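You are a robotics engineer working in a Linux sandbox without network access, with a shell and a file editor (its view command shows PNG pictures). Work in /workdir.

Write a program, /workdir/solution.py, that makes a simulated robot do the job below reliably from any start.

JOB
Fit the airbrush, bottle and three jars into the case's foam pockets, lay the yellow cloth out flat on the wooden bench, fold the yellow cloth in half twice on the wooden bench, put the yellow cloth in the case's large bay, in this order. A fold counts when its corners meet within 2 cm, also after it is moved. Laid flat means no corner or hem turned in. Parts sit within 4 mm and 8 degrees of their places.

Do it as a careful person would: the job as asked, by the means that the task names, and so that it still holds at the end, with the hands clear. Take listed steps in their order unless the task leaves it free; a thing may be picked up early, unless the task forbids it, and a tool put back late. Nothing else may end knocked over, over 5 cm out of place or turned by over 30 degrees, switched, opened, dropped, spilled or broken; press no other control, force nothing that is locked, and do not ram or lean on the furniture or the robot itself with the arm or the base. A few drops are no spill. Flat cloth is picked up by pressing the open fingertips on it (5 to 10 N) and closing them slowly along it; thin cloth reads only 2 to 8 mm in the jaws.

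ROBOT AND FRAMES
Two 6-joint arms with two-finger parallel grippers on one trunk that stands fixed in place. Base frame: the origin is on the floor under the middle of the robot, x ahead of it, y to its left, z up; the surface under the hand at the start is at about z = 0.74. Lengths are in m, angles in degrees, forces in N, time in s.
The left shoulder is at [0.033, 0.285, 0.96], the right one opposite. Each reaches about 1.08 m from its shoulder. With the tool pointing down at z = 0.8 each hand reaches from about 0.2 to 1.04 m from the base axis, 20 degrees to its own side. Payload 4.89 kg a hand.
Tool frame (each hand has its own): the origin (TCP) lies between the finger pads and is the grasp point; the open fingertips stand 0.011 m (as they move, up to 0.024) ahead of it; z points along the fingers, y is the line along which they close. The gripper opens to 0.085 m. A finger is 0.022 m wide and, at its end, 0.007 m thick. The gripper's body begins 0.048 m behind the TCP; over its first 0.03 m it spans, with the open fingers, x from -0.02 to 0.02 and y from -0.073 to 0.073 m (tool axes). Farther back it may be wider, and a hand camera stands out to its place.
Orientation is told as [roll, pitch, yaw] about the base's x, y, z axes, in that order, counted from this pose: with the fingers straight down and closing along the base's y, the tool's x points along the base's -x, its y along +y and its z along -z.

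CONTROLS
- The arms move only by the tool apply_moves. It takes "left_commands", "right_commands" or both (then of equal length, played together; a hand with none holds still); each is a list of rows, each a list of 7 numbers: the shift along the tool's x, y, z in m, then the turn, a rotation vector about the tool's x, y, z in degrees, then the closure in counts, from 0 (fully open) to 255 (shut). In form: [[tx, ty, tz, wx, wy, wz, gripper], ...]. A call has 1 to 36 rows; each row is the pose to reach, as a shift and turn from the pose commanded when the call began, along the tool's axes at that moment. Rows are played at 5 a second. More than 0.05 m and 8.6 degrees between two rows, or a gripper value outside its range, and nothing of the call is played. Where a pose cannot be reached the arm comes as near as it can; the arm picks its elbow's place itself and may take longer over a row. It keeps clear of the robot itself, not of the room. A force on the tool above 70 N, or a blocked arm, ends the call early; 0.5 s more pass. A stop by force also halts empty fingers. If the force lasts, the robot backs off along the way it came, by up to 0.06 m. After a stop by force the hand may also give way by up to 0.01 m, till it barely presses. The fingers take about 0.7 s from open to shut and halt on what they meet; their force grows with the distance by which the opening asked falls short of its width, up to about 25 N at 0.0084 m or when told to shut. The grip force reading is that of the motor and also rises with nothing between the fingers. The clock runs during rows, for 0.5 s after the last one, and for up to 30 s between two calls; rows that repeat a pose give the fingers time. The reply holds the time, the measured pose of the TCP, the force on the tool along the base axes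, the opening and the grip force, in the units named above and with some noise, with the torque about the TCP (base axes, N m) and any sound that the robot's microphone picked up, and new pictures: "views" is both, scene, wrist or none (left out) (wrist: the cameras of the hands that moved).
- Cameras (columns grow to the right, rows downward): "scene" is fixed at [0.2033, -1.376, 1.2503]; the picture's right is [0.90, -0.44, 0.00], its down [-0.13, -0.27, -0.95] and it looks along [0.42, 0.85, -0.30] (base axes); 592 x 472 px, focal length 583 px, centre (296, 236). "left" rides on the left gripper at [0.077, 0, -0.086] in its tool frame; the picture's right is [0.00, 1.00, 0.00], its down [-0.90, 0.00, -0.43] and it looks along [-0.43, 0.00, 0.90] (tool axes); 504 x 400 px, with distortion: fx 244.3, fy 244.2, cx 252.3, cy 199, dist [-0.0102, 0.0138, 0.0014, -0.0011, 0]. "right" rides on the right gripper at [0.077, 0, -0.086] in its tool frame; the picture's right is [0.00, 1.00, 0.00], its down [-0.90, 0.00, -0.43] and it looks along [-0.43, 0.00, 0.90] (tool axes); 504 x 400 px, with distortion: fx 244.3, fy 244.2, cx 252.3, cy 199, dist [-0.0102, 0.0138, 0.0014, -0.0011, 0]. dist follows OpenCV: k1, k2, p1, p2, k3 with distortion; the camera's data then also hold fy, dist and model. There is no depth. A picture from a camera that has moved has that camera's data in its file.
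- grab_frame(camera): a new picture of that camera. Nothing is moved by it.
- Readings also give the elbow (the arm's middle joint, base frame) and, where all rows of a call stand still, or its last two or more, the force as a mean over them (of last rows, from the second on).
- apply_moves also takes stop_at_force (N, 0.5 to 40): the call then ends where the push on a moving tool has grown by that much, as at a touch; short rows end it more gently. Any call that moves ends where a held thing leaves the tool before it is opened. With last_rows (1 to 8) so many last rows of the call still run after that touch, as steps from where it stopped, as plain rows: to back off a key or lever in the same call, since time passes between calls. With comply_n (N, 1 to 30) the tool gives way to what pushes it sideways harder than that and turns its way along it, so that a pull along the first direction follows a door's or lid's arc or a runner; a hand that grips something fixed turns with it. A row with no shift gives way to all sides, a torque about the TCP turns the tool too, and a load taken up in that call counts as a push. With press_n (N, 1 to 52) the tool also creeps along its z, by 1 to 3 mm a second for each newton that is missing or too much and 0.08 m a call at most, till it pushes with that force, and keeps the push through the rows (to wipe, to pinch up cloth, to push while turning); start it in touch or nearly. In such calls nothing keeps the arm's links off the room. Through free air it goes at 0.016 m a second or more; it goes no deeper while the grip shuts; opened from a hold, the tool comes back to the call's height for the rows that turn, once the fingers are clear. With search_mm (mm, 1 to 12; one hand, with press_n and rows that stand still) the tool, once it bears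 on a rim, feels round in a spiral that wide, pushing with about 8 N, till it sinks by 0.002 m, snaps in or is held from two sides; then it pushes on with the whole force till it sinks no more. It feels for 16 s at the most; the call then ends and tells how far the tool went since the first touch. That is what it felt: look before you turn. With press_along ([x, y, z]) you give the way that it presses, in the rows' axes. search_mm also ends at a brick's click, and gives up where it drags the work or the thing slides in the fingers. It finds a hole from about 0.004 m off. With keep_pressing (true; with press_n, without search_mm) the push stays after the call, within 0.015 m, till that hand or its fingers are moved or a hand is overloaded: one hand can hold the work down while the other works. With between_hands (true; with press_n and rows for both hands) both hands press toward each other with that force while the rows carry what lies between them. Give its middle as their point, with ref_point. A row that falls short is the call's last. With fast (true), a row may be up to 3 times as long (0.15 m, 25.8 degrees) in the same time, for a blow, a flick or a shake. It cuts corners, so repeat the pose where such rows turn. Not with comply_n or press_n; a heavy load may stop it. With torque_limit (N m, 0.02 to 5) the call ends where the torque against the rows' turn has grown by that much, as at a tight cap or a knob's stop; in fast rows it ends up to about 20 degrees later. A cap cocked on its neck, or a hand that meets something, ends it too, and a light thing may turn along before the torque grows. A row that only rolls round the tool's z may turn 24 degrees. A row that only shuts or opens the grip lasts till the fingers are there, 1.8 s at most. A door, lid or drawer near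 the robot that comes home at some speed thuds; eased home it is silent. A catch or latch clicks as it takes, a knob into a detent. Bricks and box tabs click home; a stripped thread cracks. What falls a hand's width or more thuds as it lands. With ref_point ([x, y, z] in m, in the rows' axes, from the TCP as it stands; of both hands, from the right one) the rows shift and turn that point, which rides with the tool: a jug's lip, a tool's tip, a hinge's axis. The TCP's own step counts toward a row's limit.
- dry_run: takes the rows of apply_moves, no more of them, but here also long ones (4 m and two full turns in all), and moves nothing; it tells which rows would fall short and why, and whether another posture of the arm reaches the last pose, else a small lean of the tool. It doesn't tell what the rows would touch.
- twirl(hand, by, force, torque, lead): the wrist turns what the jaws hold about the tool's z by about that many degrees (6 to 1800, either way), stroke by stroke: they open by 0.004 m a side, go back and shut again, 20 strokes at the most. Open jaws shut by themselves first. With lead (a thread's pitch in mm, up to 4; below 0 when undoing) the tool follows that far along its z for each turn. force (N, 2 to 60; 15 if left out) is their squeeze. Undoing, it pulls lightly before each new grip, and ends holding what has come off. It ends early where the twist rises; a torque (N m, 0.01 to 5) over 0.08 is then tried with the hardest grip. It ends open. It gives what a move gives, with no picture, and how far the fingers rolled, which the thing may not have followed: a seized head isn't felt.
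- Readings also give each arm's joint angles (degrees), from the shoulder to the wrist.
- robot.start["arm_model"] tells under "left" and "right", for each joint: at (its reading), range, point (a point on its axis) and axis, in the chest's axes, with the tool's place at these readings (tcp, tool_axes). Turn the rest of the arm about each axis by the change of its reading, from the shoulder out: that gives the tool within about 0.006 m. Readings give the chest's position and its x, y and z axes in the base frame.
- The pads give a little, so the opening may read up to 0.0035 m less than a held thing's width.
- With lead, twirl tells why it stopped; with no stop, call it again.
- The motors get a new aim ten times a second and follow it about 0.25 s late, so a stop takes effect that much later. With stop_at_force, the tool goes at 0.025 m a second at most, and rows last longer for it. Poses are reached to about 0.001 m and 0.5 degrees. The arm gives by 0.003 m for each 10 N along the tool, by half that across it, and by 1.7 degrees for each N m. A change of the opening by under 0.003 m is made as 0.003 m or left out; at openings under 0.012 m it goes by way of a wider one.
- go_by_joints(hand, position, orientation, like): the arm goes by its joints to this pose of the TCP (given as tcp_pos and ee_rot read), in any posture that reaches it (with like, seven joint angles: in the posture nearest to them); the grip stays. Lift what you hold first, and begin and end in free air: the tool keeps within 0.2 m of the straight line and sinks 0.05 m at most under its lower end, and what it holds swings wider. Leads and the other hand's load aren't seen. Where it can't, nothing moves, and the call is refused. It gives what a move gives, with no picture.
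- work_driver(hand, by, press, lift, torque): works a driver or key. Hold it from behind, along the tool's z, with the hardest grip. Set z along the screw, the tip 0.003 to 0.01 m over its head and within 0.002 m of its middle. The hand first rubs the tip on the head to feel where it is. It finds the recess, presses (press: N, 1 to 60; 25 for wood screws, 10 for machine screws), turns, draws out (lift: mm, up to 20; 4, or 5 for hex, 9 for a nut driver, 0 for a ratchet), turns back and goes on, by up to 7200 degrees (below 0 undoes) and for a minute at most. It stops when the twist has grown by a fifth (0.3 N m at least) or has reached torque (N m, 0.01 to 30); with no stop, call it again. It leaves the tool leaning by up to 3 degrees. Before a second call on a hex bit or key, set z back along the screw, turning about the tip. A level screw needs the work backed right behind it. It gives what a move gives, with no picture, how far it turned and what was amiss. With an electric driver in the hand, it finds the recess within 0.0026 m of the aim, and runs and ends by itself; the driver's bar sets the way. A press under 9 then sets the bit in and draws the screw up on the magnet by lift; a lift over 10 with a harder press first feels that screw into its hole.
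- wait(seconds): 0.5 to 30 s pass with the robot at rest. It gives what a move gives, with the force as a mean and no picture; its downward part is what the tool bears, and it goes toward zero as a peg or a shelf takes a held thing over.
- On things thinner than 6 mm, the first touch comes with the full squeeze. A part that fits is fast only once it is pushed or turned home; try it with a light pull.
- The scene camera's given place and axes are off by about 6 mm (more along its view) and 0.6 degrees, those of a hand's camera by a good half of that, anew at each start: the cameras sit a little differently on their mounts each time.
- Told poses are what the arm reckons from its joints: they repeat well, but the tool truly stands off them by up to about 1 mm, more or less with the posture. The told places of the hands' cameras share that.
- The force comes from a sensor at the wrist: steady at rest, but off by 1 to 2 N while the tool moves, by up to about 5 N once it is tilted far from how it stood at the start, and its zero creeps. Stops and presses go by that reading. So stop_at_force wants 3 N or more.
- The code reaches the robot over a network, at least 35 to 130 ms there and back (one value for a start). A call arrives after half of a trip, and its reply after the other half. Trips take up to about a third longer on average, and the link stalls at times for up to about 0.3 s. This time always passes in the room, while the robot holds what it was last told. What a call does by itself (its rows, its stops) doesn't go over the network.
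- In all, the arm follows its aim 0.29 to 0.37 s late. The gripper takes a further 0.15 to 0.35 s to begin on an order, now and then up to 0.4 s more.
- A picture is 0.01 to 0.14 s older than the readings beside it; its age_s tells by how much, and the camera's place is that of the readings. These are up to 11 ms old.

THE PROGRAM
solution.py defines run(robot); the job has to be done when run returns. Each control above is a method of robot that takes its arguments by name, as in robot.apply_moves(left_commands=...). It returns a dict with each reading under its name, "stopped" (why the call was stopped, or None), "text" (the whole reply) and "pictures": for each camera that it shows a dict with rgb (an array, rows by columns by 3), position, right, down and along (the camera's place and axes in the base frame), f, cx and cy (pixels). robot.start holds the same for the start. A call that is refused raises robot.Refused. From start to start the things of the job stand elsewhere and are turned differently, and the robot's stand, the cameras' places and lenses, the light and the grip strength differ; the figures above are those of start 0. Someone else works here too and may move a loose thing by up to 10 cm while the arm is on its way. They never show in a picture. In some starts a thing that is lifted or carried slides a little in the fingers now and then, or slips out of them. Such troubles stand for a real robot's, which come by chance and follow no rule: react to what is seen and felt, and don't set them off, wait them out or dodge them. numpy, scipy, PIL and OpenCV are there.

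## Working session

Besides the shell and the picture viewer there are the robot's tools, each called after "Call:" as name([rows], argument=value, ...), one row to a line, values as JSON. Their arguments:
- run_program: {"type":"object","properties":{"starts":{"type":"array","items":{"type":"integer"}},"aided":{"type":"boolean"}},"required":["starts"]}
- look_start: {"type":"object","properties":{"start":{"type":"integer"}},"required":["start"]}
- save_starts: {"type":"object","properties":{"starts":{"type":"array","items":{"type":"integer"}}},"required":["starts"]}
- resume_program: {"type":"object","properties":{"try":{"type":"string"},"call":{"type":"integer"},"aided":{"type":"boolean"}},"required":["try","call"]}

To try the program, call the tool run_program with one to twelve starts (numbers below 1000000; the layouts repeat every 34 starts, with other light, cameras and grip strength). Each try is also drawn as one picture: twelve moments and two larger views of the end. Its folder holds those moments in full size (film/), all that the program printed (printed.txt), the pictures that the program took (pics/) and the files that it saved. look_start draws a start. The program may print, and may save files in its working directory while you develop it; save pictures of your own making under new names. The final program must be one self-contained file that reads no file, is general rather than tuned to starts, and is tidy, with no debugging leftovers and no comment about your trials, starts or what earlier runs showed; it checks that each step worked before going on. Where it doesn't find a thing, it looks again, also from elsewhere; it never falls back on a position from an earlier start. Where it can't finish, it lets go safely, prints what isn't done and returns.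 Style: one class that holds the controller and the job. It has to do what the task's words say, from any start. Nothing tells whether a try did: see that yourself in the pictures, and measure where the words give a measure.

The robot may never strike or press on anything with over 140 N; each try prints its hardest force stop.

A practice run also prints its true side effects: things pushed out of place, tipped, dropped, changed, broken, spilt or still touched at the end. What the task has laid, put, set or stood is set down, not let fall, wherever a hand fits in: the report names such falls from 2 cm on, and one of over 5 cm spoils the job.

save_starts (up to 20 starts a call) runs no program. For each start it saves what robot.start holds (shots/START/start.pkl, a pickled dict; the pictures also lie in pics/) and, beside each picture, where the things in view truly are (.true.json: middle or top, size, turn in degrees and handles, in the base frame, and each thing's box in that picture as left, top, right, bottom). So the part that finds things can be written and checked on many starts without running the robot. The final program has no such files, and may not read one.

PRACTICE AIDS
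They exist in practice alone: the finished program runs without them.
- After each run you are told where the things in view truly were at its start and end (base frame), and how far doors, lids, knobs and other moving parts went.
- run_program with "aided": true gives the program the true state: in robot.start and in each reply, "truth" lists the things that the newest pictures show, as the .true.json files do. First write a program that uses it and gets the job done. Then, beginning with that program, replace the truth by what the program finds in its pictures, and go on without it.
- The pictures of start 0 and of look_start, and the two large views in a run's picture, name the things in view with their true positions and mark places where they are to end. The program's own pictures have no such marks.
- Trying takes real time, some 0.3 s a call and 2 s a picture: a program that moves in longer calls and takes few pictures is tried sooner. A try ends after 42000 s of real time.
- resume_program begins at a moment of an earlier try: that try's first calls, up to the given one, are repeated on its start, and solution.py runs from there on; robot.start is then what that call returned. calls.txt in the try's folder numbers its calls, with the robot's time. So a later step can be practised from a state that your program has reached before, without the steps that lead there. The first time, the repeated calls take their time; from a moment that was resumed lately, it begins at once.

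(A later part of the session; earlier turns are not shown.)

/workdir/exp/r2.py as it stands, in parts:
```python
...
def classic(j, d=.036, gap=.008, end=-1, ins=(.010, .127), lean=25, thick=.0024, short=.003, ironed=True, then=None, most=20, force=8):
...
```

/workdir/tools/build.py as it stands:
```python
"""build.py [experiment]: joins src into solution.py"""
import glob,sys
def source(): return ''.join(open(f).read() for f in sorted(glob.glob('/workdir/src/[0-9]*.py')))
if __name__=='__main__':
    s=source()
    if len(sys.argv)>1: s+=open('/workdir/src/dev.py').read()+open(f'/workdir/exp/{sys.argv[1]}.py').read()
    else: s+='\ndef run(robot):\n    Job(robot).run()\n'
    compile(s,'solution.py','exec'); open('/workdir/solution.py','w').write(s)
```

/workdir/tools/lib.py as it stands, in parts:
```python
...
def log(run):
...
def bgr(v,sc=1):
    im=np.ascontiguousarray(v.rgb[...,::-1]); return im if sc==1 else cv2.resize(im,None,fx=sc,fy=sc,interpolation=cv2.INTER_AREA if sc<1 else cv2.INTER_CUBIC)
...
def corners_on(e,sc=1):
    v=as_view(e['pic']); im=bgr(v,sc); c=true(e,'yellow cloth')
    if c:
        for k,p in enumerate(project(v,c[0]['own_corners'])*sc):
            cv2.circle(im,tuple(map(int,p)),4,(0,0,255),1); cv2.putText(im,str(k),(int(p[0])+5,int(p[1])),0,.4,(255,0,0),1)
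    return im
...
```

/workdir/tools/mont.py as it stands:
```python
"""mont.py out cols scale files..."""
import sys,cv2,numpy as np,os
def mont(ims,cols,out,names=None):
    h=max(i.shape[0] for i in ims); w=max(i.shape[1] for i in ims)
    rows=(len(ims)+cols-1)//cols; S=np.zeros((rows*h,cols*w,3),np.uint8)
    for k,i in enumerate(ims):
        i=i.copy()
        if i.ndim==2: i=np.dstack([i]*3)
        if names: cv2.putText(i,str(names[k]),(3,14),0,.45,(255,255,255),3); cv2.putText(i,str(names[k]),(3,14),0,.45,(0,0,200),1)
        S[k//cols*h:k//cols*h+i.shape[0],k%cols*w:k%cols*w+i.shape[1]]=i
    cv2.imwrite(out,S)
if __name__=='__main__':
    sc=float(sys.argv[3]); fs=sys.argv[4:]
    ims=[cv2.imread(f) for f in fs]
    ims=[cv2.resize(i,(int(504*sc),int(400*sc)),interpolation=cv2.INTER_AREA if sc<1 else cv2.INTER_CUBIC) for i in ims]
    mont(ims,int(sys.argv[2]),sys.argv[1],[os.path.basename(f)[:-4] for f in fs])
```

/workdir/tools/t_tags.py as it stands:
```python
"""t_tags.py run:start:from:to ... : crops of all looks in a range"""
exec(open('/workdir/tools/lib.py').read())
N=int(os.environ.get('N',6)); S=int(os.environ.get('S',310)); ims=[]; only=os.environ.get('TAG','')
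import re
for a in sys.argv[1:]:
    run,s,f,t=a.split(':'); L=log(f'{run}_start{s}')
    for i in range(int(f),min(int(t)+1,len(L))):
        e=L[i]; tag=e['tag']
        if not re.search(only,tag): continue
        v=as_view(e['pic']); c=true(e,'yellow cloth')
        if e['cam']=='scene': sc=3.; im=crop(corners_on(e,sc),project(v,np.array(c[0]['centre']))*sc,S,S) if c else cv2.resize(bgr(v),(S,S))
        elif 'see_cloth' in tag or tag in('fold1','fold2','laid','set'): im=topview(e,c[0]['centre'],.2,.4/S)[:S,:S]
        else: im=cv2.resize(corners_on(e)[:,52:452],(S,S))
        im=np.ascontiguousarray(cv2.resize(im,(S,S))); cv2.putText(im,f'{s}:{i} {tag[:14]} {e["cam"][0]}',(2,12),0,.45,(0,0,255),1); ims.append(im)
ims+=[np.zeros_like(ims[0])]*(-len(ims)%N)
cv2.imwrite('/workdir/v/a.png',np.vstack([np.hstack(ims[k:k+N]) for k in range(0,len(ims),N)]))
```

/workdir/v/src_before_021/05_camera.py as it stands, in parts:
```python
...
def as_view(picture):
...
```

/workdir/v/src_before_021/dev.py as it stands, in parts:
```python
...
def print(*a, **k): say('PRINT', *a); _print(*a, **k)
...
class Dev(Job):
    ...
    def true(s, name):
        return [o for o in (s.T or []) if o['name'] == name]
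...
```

Call:
resume_program(try="014_start46", call=444, aided=true)

```text
start 46: the program ran to its end; ended at 986 s after 46 calls; force stops 0; side effects: none; picture: runs/023_start46/film.png
truly, at the start (base frame, m): airbrush case middle [0.681, -0.431, 0.755], turned -158.0 degrees; airbrush middle [0.538, 0.312, 0.755], turned -79.0 degrees; mixing jar middle [0.636, 0.482, 0.756], turned -173.0 degrees; mixing jar middle [0.573, 0.471, 0.756], turned -171.0 degrees; mixing jar middle [0.735, 0.217, 0.763], turned 26.0 degrees; cleaner bottle middle [0.702, 0.351, 0.79], turned -102.0 degrees; yellow cloth middle [0.691, 0.009, 0.765], its own corners [[0.661, -0.017, 0.744], [0.746, -0.104, 0.741], [0.694, 0.101, 0.775], [0.652, 0.119, 0.741]], 21% lying open; wooden bench top [0.845, -0.005, 0.74], turned -90.0 degrees; case's large bay top [0.705, -0.492, 0.744], turned -158.0 degrees; airbrush board middle [0.603, 0.325, 0.744], turned -79.0 degrees
truly, at the end (base frame, m): airbrush case middle [0.684, -0.435, 0.755], turned -160.0 degrees; airbrush middle [0.645, -0.312, 0.759], turned -160.0 degrees; mixing jar middle [0.638, -0.381, 0.775], turned 38.0 degrees; mixing jar middle [0.692, -0.362, 0.775], turned -8.0 degrees; mixing jar middle [0.744, -0.344, 0.775], turned -164.0 degrees; cleaner bottle middle [0.581, -0.399, 0.794], turned 69.0 degrees; yellow cloth middle [0.705, -0.506, 0.75], its own corners [[0.665, -0.612, 0.746], [0.662, -0.612, 0.745], [0.695, -0.594, 0.745], [0.653, -0.596, 0.752]], 26% lying open; wooden bench top [0.845, -0.005, 0.74], turned -90.0 degrees; case's large bay top [0.706, -0.497, 0.744], turned -160.0 degrees; airbrush board middle [0.603, 0.325, 0.744], turned -79.0 degrees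; hut roof middle [0.768, -0.745, 0.772], turned -90.0 degrees; end wall middle [0.84, -0.745, 0.776], turned -90.0 degrees; door wall middle [0.892, -0.745, 0.776], turned -90.0 degrees; hut parts board middle [0.87, -0.745, 0.75], turned -90.0 degrees; end wall middle [0.944, -0.745, 0.776], turned -90.0 degrees
classic(j, force=10, thick=.002, most=12, then=dict(side='apex', d=.048, gap=.006, force=10, thick=.0035, most=12, lean=20, ironed=False))
w [4.8 7.9]
released [[4, -1, 9], [2, -2, 3], [2, 1, 1], [-8, 1, 17]]
fold2 spread 12 [[2, -2, 5], [2, -2, 3], [2, 1, 1], [-6, 2, 10]] size [169. 167.]
swing -59
w [3.1]
stowed spread 43 [[-4, -8, 6], [-7, -8, 5], [26, 10, 5], [-16, 8, 12]] size [171. 170.]
in bay True
real 462
```

```bash
cd /workdir; grep -E "REL|scoop stow|press " runs/023_start46/dev.txt | tail -4 | cut -c1-300; rm -f v/a.png; N=3 S=420 python3 tools/t_tags.py 023:46:2:20
```

```text
   [27 952/203] r [0.7433, 0.0125, 0.7616] [-3.1, -0.3, 34.5] w=0.054 F=[-2.7, -0.9, 10.0] T=[0.0, 0.12, 0.04] press touch_down lee 0.057 
   [28 956/242] r [0.7565, -0.007, 0.7655] [-12.3, 0.0, 34.2] w=0.0031 F=[-1.0, 0.6, 7.9] T=[-0.02, -0.07, 0.03] scoop stow lee 0.047 
REL scooped w 3.1 [[0.0, -174.0, 75.0], [0.0, -174.0, 77.0], [-1.0, -171.0, 78.0], [5.0, -168.0, 68.0]] spread 12
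REL lifted w 3.1 [[-4.0, 1.0, 217.0], [-1.0, 8.0, 222.0], [-3.0, 9.0, 221.0], [16.0, -15.0, 204.0]] spread 35
```

View /workdir/v/a.png

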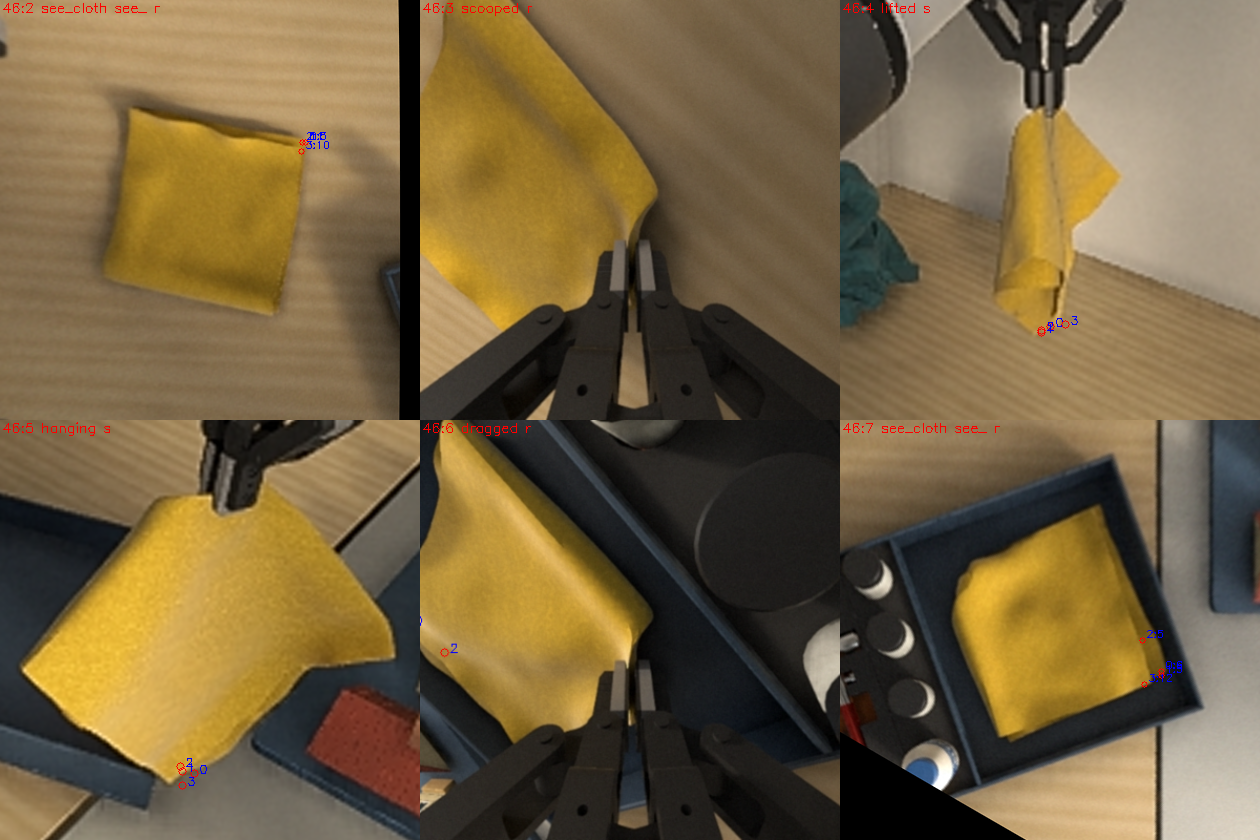

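```bash
cd /workdir; cat > exp/queue.txt <<'EOF'
classic(j, force=10, thick=.002, most=12, then=dict(side='hem', d=.064, gap=.01, inset=.05, force=11, thick=.0033, most=7, lean=25, wide=.05))
EOF
python3 - <<'EOF'
import json,glob
for s in range(24):
    try: T=json.load(open(glob.glob(f'/workdir/shots/{s}/pics/*scene.true.json')[0]))
    except Exception as e: continue
    T=T if isinstance(T,list) else T.get('things',T)
    g=lambda n:[o for o in T if o['name']==n]
    c=g('airbrush case'); b=g('wooden bench')
    print(s,[round(x,2) for x in c[0]['centre'][:2]] if c else None, round(c[0]['yaw']) if c else None, [round(x,2) for x in (b[0].get('top') or b[0]['centre'])[:2]] if b else None, end=' | ')
EOF
```

```text
0 [0.61, -0.3] 159 [0.8, 0.04] | 1 [0.6, -0.15] 5 [0.74, 0.1] | 2 [0.46, -0.26] -176 [0.65, 0.04] | 3 [0.52, -0.25] -14 [0.69, 0.04] | 4 [0.55, -0.25] -4 [0.74, 0.1] | 5 [0.65, -0.16] -155 [0.84, 0.14] | 6 [0.68, -0.27] 177 [0.84, 0.1] | 7 [0.69, -0.19] 175 [0.84, 0.1] | 8 [0.47, -0.16] 11 [0.65, 0.04] | 9 [0.57, -0.14] -1 [0.69, 0.1] | 10 [0.68, -0.23] 168 [0.84, 0.1] | 11 [0.51, -0.27] -165 [0.69, -0.01] | 12 [0.68, -0.43] -158 [0.84, -0.01] | 13 [0.61, -0.22] -106 [0.8, 0.14] | 14 [0.57, -0.32] -161 [0.74, -0.01] | 15 [0.51, -0.21] -87 [0.69, 0.1] | 16 [0.6, -0.24] 177 [0.84, 0.04] | 17 [0.58, -0.25] -165 [0.74, 0.1] | 18 [0.62, -0.17] -172 [0.8, 0.14] | 19 [0.61, -0.34] 173 [0.74, -0.01] | 20 [0.62, -0.29] -167 [0.84, -0.01] | 21 [0.48, -0.06] 10 [0.65, 0.14] | 22 [0.53, -0.23] 171 [0.69, 0.1] | 23 [0.58, -0.3] 178 [0.69, -0.01] | 
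```

Call:
resume_program(try="014_start46", call=444, aided=true)

```text
start 46: the program ran to its end; ended at 1007 s after 55 calls; force stops 0; side effects: none; picture: runs/024_start46/film.png
truly, at the start (base frame, m): airbrush case middle [0.681, -0.431, 0.755], turned -158.0 degrees; airbrush middle [0.538, 0.312, 0.755], turned -79.0 degrees; mixing jar middle [0.636, 0.482, 0.756], turned -173.0 degrees; mixing jar middle [0.573, 0.471, 0.756], turned -171.0 degrees; mixing jar middle [0.735, 0.217, 0.763], turned 26.0 degrees; cleaner bottle middle [0.702, 0.351, 0.79], turned -102.0 degrees; yellow cloth middle [0.691, 0.009, 0.765], its own corners [[0.661, -0.017, 0.744], [0.746, -0.104, 0.741], [0.694, 0.101, 0.775], [0.652, 0.119, 0.741]], 21% lying open; wooden bench top [0.845, -0.005, 0.74], turned -90.0 degrees; case's large bay top [0.705, -0.492, 0.744], turned -158.0 degrees; airbrush board middle [0.603, 0.325, 0.744], turned -79.0 degrees
truly, at the end (base frame, m): airbrush case middle [0.684, -0.435, 0.755], turned -160.0 degrees; airbrush middle [0.645, -0.312, 0.759], turned -160.0 degrees; mixing jar middle [0.638, -0.381, 0.775], turned 38.0 degrees; mixing jar middle [0.692, -0.362, 0.775], turned -8.0 degrees; mixing jar middle [0.744, -0.344, 0.775], turned -164.0 degrees; cleaner bottle middle [0.581, -0.399, 0.794], turned 69.0 degrees; yellow cloth middle [0.695, -0.511, 0.748], its own corners [[0.808, -0.544, 0.745], [0.795, -0.552, 0.746], [0.792, -0.548, 0.745], [0.805, -0.543, 0.747]], 26% lying open; wooden bench top [0.845, -0.005, 0.74], turned -90.0 degrees; case's large bay top [0.706, -0.497, 0.744], turned -160.0 degrees; airbrush board middle [0.603, 0.325, 0.744], turned -79.0 degrees;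 hut roof middle [0.768, -0.745, 0.772], turned -90.0 degrees; end wall middle [0.84, -0.745, 0.776], turned -90.0 degrees; door wall middle [0.892, -0.745, 0.776], turned -90.0 degrees; hut parts board middle [0.87, -0.745, 0.75], turned -90.0 degrees; end wall middle [0.944, -0.745, 0.776], turned -90.0 degrees
classic(j, force=10, thick=.002, most=12, then=dict(side='hem', d=.064, gap=.01, inset=.05, force=11, thick=.0033, most=7, lean=25, wide=.05))
w [6.7 7.9]
released [[4, 0, 6], [2, -4, 3], [2, 0, 1], [-8, 2, 17]]
fold2 spread 11 [[4, 0, 5], [0, -3, 3], [0, 1, 1], [-4, 2, 11]] size [170. 170.]
swing 28
w [8.4]
stowed spread 16 [[7, 4, 5], [-6, -5, 6], [-7, -1, 5], [5, 3, 7]] size [173. 168.]
in bay True
ironed spread 16 [[8, 3, 5], [-5, -5, 6], [-8, -1, 5], [5, 4, 7]] size [172. 169.]
real 568
```

```bash
cd /workdir; grep -E "REL|scoop stow|press " runs/024_start46/dev.txt | tail -5 | cut -c1-300; rm -f v/a.png; N=4 S=400 python3 tools/t_tags.py 024:46:2:20
```

```text
   [27 955/250] r [0.8474, -0.1147, 0.7557] [2.1, 0.1, 81.2] w=0.0761 F=[-0.5, -0.9, 11.0] T=[0.06, 0.08, 0.04] press touch_down lee 0.054 
   [28 958/283] r [0.8149, -0.1097, 0.7661] [6.7, -0.1, 81.5] w=0.0084 F=[2.4, -0.6, 7.7] T=[0.07, 0.05, 0.0] scoop stow lee 0.046 
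REL scooped w 8.4 [[39.0, -9.0, 22.0], [46.0, -9.0, 20.0], [40.0, -9.0, 28.0], [39.0, -14.0, 10.0]] spread 19
REL lifted w 7.9 [[39.0, -8.0, 22.0], [46.0, -7.0, 20.0], [40.0, -7.0, 26.0], [40.0, -13.0, 10.0]] spread 18
   [50 994/503] r [0.7559, -0.5482, 0.7722] [-0.2, 0.3, 109.9] w=0.0 F=[-0.5, -0.6, 6.4] T=[0.02, -0.03, 0.02] press touch_down lee 0.038 
```

View /workdir/v/a.png

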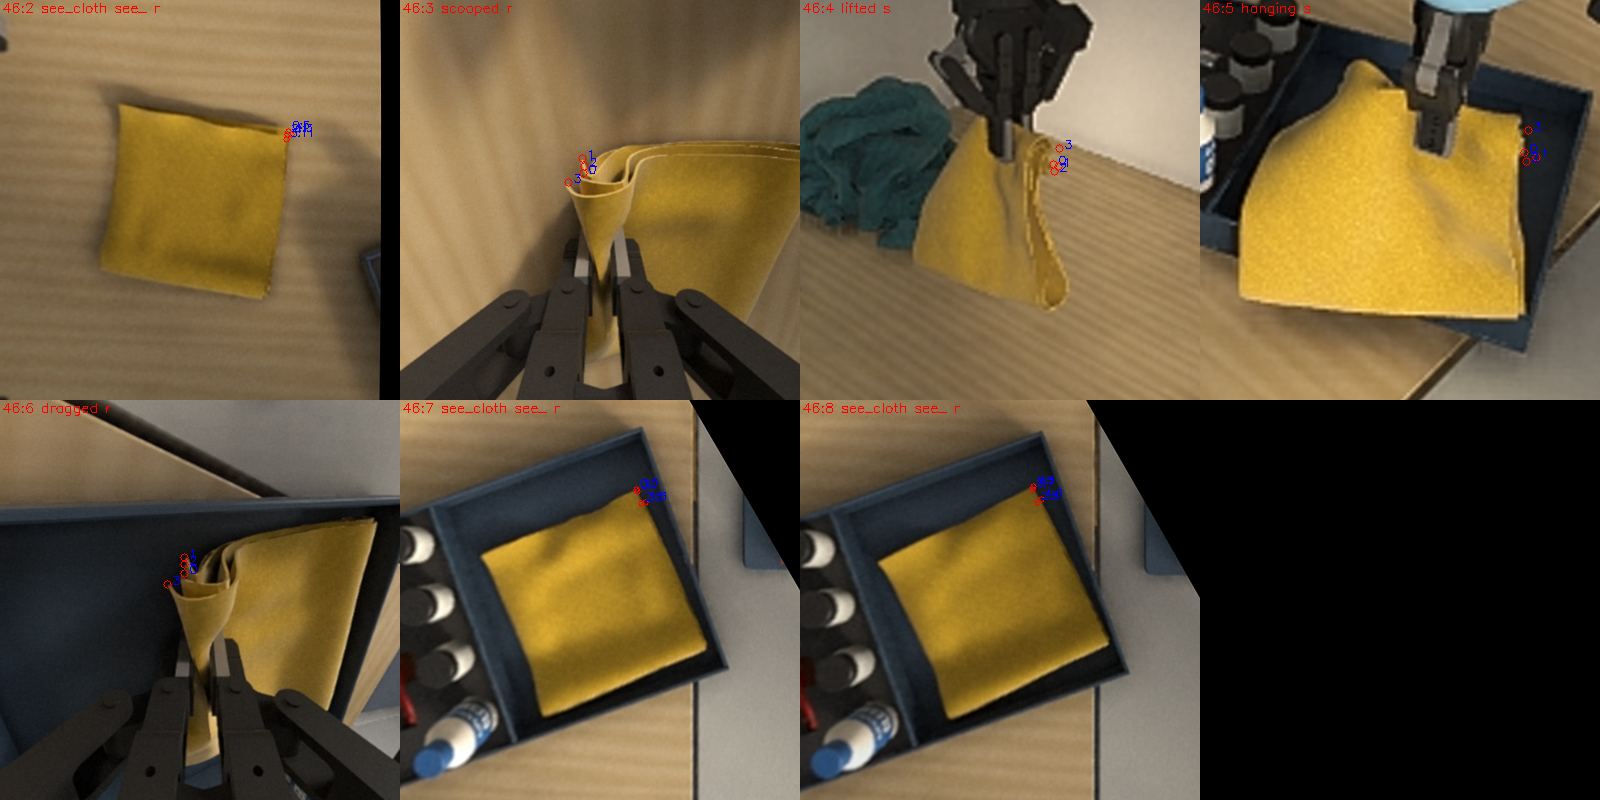

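```bash
cd /workdir; for s in 15 16 19 21 22 23 46 47; do echo "== $s"; grep -E "^(SHAPE|TUG|NEAT|SMOOTH|DRAG (open|spread)|PRINT)" runs/014_start$s/dev.txt | awk '/^SHAPE/{printf "a%s ", $4} /^TUG/{printf "TUG(%s w%s l%s f%s by%s) ", $2,$4,$6,$8,$10} /^NEAT/{if($2==0 && ($5=="True"||$7=="True")) printf "[NEAT %s/%s] ",$5,$7} /^SMOOTH/{printf "%s ", ($3=="True"?"lay*":"lay")} /^DRAG open/{printf "TRI "} /^PRINT/{printf "!%s_%s_%s ",$4,$5,$6}' | cut -c1-900; echo; done; grep -hE "^PINCH (spread|fold)" runs/014_*/dev.txt | grep -oE "^PINCH [a-z]+|w=[0-9.]+" | awk '/PINCH/{k=$2} /w=/{sub("w=","");a[k]=a[k]" "$0} END{for(k in a) print k,a[k]}' | cut -c1-900
```

```text
== 15
!1648__ a0.18 TRI a0.53 lay* a0.82 TUG(True w86 l-180 f1 by60) a0.88 lay a0.90 TUG(True w-1 l-180 f0 by100) a1.03 [NEAT True/True] a0.53 a0.50 a0.50 a0.28 a0.19 TRI a0.45 lay* !time_is_up') 

== 16
!the_jar_was !1745__ a0.19 !the_hanging_cloth a0.13 !the_hanging_cloth a0.20 TRI a0.54 lay a0.88 TUG(False w93 l0 f16 by0) lay* a0.81 lay a0.94 TUG(False w97 l0 f1 by0) lay* a0.87 TUG(False w-7 l-180 f6 by0) lay a0.88 TUG(True w175 l0 f0 by100) a1.01 [NEAT True/True] a0.52 !time_is_up') 

== 19
!1754__ a0.23 TRI a0.50 lay a0.64 TRI a0.47 lay* a0.41 TRI a0.49 lay a0.73 !time_is_up') 

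== 21
!the_jaws_missed !1268__ a0.22 TRI a0.56 lay a0.88 TUG(True w-21 l160 f1 by100) a1.03 [NEAT True/True] a0.47 a0.45 a0.43 a0.26 a0.22 !5618_52.8_ 

== 22
!1744__ a0.18 !the_hanging_cloth a0.11 !the_hanging_cloth a0.15 !the_hanging_cloth a0.16 TRI a0.55 lay* a0.85 TUG(False w4 l-180 f1 by0) lay a0.91 TUG(False w97 l0 f8 by0) lay* a0.79 !time_is_up') 

== 23
!1537__ a0.26 TRI a0.54 lay a0.80 lay* a0.82 lay a0.75 lay* a0.64 !time_is_up') 

== 46
!1769__ a0.21 TRI a0.45 lay a0.84 TUG(True w3 l-180 f0 by100) a1.03 [NEAT True/True] a0.52 a0.49 a0.48 a0.49 a0.49 a0.48 a0.47 a0.28 a0.41 TRI !time_is_up') 

== 47
!the_jar_was !1787__ a0.20 TRI a0.55 lay a0.67 lay* a0.65 TRI a0.49 lay a0.87 TUG(True w-2 l-180 f2 by100) a1.02 TUG(True w-177 l-180 f8 by100) a1.02 lay* a0.93 TUG(False w81 l-180 f2 by0) lay a0.90 TUG(True w-75 l-180 f5 by60) a0.97 TUG(False w-169 l-180 f14 by0) lay* a0.92 TUG(True w-98 l0 f2 by100) a1.02 [NEAT True/False] a0.52 !time_is_up') 

spread  2.4 2.4 2.4 4.4 2.3 2.3 2.3 7.6 2.9 3.2 2.9 2.3 6.8 2.4 2.4 2.4 2.8 2.1 2.4 2.4 2.4 2.4 2.4 2.4 2.4 2.4 2.7 3.5 2.3 2.7 2.7 2.0 2.4 2.4 2.4 2.3 2.3 2.3 2.7 2.3 2.4 2.4 2.4 7.7 7.7 11.7 2.9 2.5 3.5 2.4 2.6 2.9 4.5 2.6 2.6 2.6 2.6 2.6 2.6 2.6
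fold  2.4 2.4 3.6 3.6 12.8 2.0 12.0 4.0 2.3 2.3 2.4 2.4 4.1 2.7 5.1 2.4 9.9 2.7 9.5 2.7 10.5 4.8 2.4 2.4 2.4 3.2 11.2 2.4 7.6 5.2 2.4 2.4 3.1 2.4 3.1 4.3 3.1 2.9 2.9 7.7 2.9 3.6 2.9 12.5 4.3 3.6 2.6 2.6
```

```bash
cd /workdir; for s in 46 23 19 16; do echo "== $s"; grep -E "^  look" runs/014_start$s/dev.txt | awk '/pinched|dragged|landed|see_cloth/{printf "%s:%s ", $2, substr($4,1,4)}' | cut -c1-500; echo; done
```

```text
== 46
67:see_ 68:pinc 77:see_ 78:pinc 79:drag 80:land 81:see_ 82:see_ 83:see_ 84:pinc 86:drag 87:see_ 88:pinc 89:land 90:see_ 91:pinc 92:land 93:see_ 94:pinc 95:land 96:see_ 97:pinc 98:land 99:see_ 100:pinc 101:land 102:see_ 103:pinc 104:land 105:see_ 106:pinc 108:drag 109:see_ 112:pinc 114:drag 115:see_ 116:pinc 

== 23
69:see_ 70:pinc 79:see_ 80:pinc 81:drag 82:land 83:see_ 84:pinc 85:drag 86:land 87:see_ 88:pinc 89:drag 90:land 91:see_ 92:pinc 93:drag 94:land 95:see_ 96:see_ 97:pinc 

== 19
71:see_ 72:pinc 81:see_ 82:pinc 83:drag 84:land 85:see_ 86:pinc 95:see_ 96:pinc 97:drag 98:land 99:see_ 100:pinc 109:see_ 110:pinc 111:drag 112:land 113:see_ 114:pinc 

== 16
78:see_ 79:pinc 84:see_ 85:pinc 90:see_ 91:pinc 100:see_ 101:pinc 102:drag 103:land 104:see_ 105:pinc 106:drag 107:land 108:see_ 109:pinc 110:drag 111:land 112:see_ 113:pinc 114:drag 115:land 116:see_ 117:pinc 118:drag 119:land 120:see_ 121:see_ 122:pinc 124:drag 125:see_ 
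```

```bash
cd /workdir; rm -f v/a.png; N=8 S=240 python3 tools/t_tags.py 014:46:77:82 014:23:79:95 014:19:81:85 014:16:100:111
```

```text
(no output)
```

View /workdir/v/a.png

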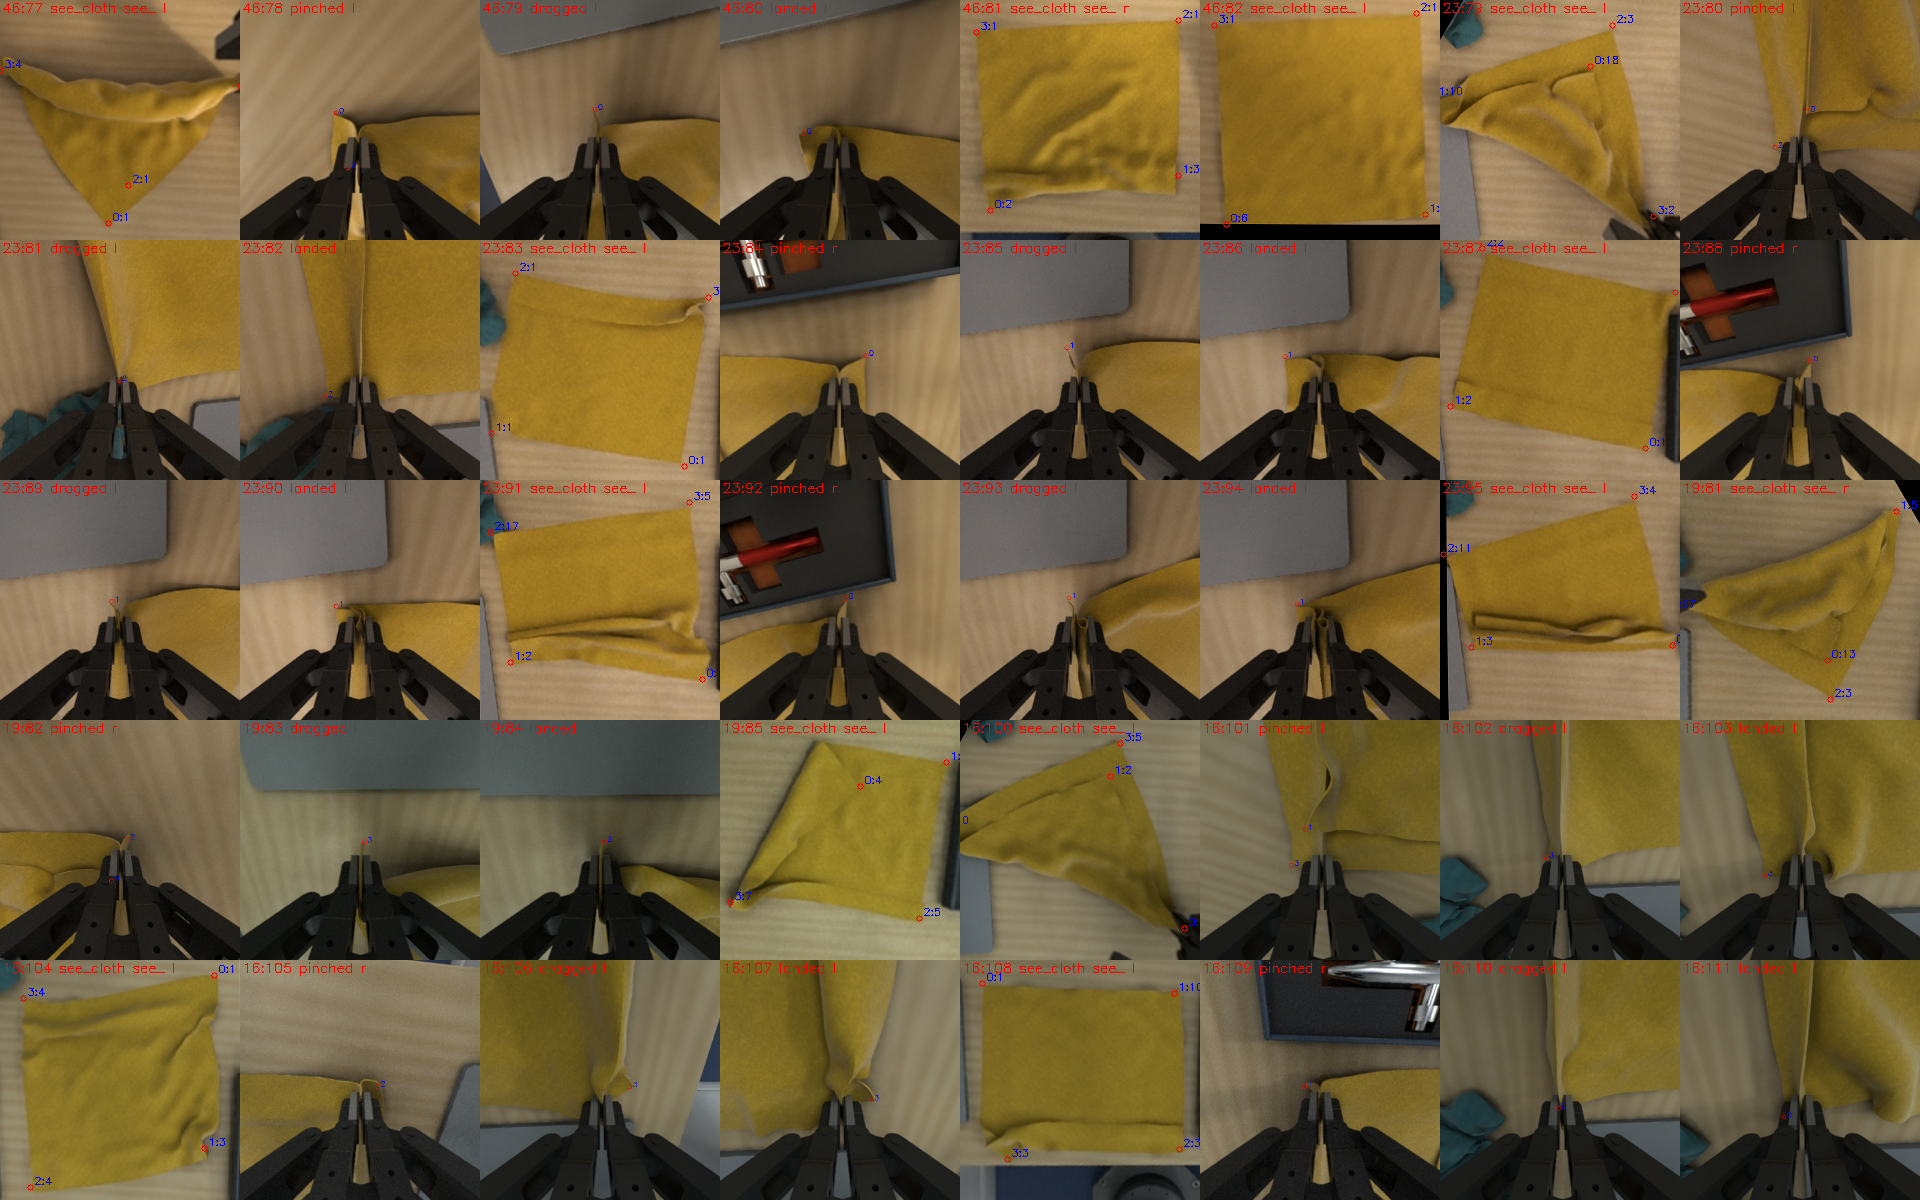

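```bash
cd /workdir; for s in 22 42 16; do echo "== $s"; grep -E "^(TIP|TOOKTIP|PINCH bite|PRINT)|look.*(find_tip)" runs/014_start$s/dev.txt | awk '/look/{printf "%s ", $2; next} {print substr($0,1,150)}' | sed -n 2,22p; done; grep -c "" runs/014_start22/dev.txt
```

```text
== 22
PINCH bite True [('l', [613.0, 55.0], 12)] l c1 [-22.  38.  37.] w=6.5
73 74 75 76 PRINT trying again: the hanging cloth isn't to be seen
PINCH bite True [('l', [526.0, 184.0], 37)] l c2 [23.  3. 22.] w=7.2
79 80 81 82 PRINT trying again: the hanging cloth isn't to be seen
PINCH bite True [('l', [576.0, 126.0], 24)] l c2 [34. 13. 14.] w=10.6
85 86 87 88 PRINT trying again: the hanging cloth isn't to be seen
PINCH bite True [('l', [612.0, 4.0], 19)] l c0 [36. 42. 46.] w=5.7
91 92 93 94 TIP left len 0.257 miss 0.003 grip [ 54. -21. 235.] along 20 true [ 76. -42. 265.] l c1 [59.  0. 79.] w=5.7
TOOKTIP True [np.float64(5.7), np.float64(2.7)]
95 96 97 98 TIP right len 0.305 miss 0.001 grip [ -5. -38. 283.] along 18 true [ 34. -57. 280.] r c3 [ 8. -1.  1.] w=2.7
TOOKTIP True [np.float64(1.9), np.float64(2.7)]
99 100 101 102 TIP left len 0.291 miss 0.003 grip [-32. -20. 269.] along -79 true [-15. -26. 296.] l c1 [-18. -43.  72.] w=1.9
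TOOKTIP True [np.float64(1.9), np.float64(1.9)]
103 104 105 106 TIP right len 0.425 miss 0.002 grip [-29.  38. 403.] along 50 true [-34.  36. 428.] r c3 [ 7. 12. 54.] w=1.9
TOOKTIP True [np.float64(1.9), np.float64(1.9)]
PRINT ERR SystemError('real time is up')
== 42
PRINT packed 607 1717
PINCH bite True [('l', [481.0, 196.0], 6)] l c2 [16.  6.  6.] w=12.1
85 86 87 88 TIP left len 0.281 miss 0.002 grip [-52. -31. 259.] along -27 true [-110.  -38.  274.] l c2 [16.  2.  6.] w=6.4
TOOKTIP True [np.float64(6.4), np.float64(3.3)]
89 90 91 92 TIP right len 0.313 miss 0.001 grip [-19. -20. 291.] along 73 true [-12.   3. 318.] r c1 [ 17.   3. -41.] w=3.3
TOOKTIP False [np.float64(85.1), np.float64(3.3)]
93 94 95 96 TIP right len 0.314 miss 0.002 grip [-17. -20. 292.] along 78 true [-13.   2. 318.] r c1 [ 15.   3. -42.] w=3.3
TOOKTIP False [np.float64(85.1), np.float64(3.3)]
97 98 99 100 TIP right len 0.314 miss 0.001 grip [-18. -20. 292.] along 83 true [-15.   2. 318.] r c1 [ 14.   3. -42.] w=3.3
TOOKTIP False [np.float64(85.1), np.float64(3.3)]
101 102 103 104 TIP right len 0.313 miss 0.000 grip [-18. -21. 291.] along 86 true [-18.   2. 318.] r c1 [ 14.   3. -43.] w=3.3
TOOKTIP False [np.float64(85.1), np.float64(3.3)]
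105 106 107 108 TIP right len 0.314 miss 0.001 grip [-17. -20. 292.] along 87 true [-18.   2. 318.] r c1 [ 14.   3. -43.] w=3.3
TOOKTIP False [np.float64(85.1), np.float64(3.3)]
109 110 111 112 TIP right len 0.313 miss 0.001 grip [-16. -20. 291.] along 90 true [-18.   3. 317.] r c1 [ 14.   3. -43.] w=3.3
TOOKTIP True [np.float64(11.7), np.float64(3.3)]
PRINT trying again: the cloth's corners weren't found
PINCH bite True [('l', [562.0, 224.0], 113)] l c3 [ 12.  20. -34.] w=7.7
115 116 117 118 TIP left len 0.241 miss 0.002 grip [ 37. -35. 219.] along -52 true [ 60. -35. 248.] l c3 [ 12.  23. -25.] w=5.9
TOOKTIP True [np.float64(5.9), np.float64(2.0)]
119 120 121 122 TIP right len 0.383 miss 0.004 grip [-64. -35. 361.] along -54 true [-68. -36. 386.] r c2 [23. -1. 11.] w=2.0
== 16
PRINT packed 602 1745
PINCH bite True [('r', [698.0, -4.0], 160)] r c1 [ 22. -33.  55.] w=12.4
80 81 82 83 PRINT trying again: the hanging cloth isn't to be seen
PINCH bite True [('l', [534.0, 6.0], -31)] l c1 [-12.   2.  34.] w=8.8
86 87 88 89 PRINT trying again: the hanging cloth isn't to be seen
PINCH bite True [('l', [669.0, 170.0], 138)] l c2 [-26.  10.  23.] w=5.9
92 93 94 95 TIP left len 0.278 miss 0.002 grip [ 93.   0. 256.] along 73 true [108.  14. 288.] l c2 [-25.  14.  21.] w=5.6
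TOOKTIP True [np.float64(5.6), np.float64(2.0)]
96 97 98 99 TIP right len 0.398 miss 0.001 grip [ -2.  36. 376.] along -20 true [ -5.  45. 401.] r c0 [32.  1. 27.] w=1.6
TOOKTIP True [np.float64(1.6), np.float64(1.6)]
PRINT ERR SystemError('real time is up')
656
```

```bash
cd /workdir; cat > tools/t_raw.py <<'EOF'
"""t_raw.py run:start:i,j,k ... : whole pictures"""
exec(open('/workdir/tools/lib.py').read())
N=int(os.environ.get('N',6)); S=float(os.environ.get('SC',.6)); ims=[]
for a in sys.argv[1:]:
    run,s,ii=a.split(':'); L=log(f'{run}_start{s}')
    for i in map(int,ii.split(',')):
        e=L[i]; im=corners_on(e) if true(e,'yellow cloth') else bgr(as_view(e['pic'])); im=np.ascontiguousarray(cv2.resize(im,(int(504*S),int(400*S)))); cv2.putText(im,f'{s}:{i} {e["tag"][:14]} {e["cam"][0]}',(2,12),0,.45,(0,0,255),1); ims.append(im)
ims+=[np.zeros_like(ims[0])]*(-len(ims)%N)
cv2.imwrite('/workdir/v/a.png',np.vstack([np.hstack(ims[k:k+N]) for k in range(0,len(ims),N)]))
EOF
rm -f v/a.png; N=6 python3 tools/t_raw.py 014:22:73,75,79,81,85,87 014:16:80,82,86,88 014:42:93,95; grep -A7 -m1 "^TIP right len 0.314 miss 0.002" runs/014_start42/dev.txt | cut -c1-330
```

```text
TIP right len 0.314 miss 0.002 grip [-17. -20. 292.] along 78 true [-13.   2. 318.] r c1 [ 15.   3. -42.] w=3.3
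   [439 782/2939] r [0.5197, 0.09, 1.25] [0.0, -0.1, 56.3] w=0.0033 F=[0.1, -0.3, 0.0] | l [0.411, 0.2229, 0.9651] [0.0, -52.3, -50.5] w=0.0851 F=[-0.1, 2.6, 1.7] move take_tip lee -1.000  left hand out of reach, approached as far as the arm can: row 1 (row 1: the arm would meet the robot's body; short by 0.012 m and 2.0 degrees
   [441 784/2984] l [0.4111, 0.2229, 0.9651] [0.0, -52.3, -50.5] w=0.0851 F=[-0.1, 2.5, 1.3] move go lee 0.024  left hand out of reach, approached as far as the arm can: row 1 (row 1: the arm would meet the robot's body; short by 0.011 m and 1.0 degrees)
   [442 786/3019] l [0.411, 0.2229, 0.965] [0.4, -52.6, -50.8] w=0.0 F=[-0.3, 2.4, 1.1] jaws take_tip lee 0.027 
   [443 788/3050] l [0.411, 0.2229, 0.965] [0.4, -52.6, -50.8] w=0.0851 F=[-0.2, 2.7, 1.1] jaws take_tip lee 0.025 
   [444 789/3064] l [0.4117, 0.2218, 0.9649] [0.4, -52.6, -50.8] w=0.0851 F=[-0.5, 2.8, 1.3] move go lee 0.025  left hand out of reach, approached as far as the arm can: row 1 (row 1: the arm would meet the robot's body; short by 0.019 m and 0.0 degrees)
TOOKTIP False [np.float64(85.1), np.float64(3.3)]
   [445 793/3148] r [0.5203, 0.09, 1.2596] [0.0, 0.1, -167.2] w=0.0033 F=[0.0, 0.1, -1.7] | l [0.4096, 0.2251, 0.9672] [-0.1, -52.1, -50.5] w=0.0851 F=[0.1, 2.9, 1.1] move find_tip lee 0.028 
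```

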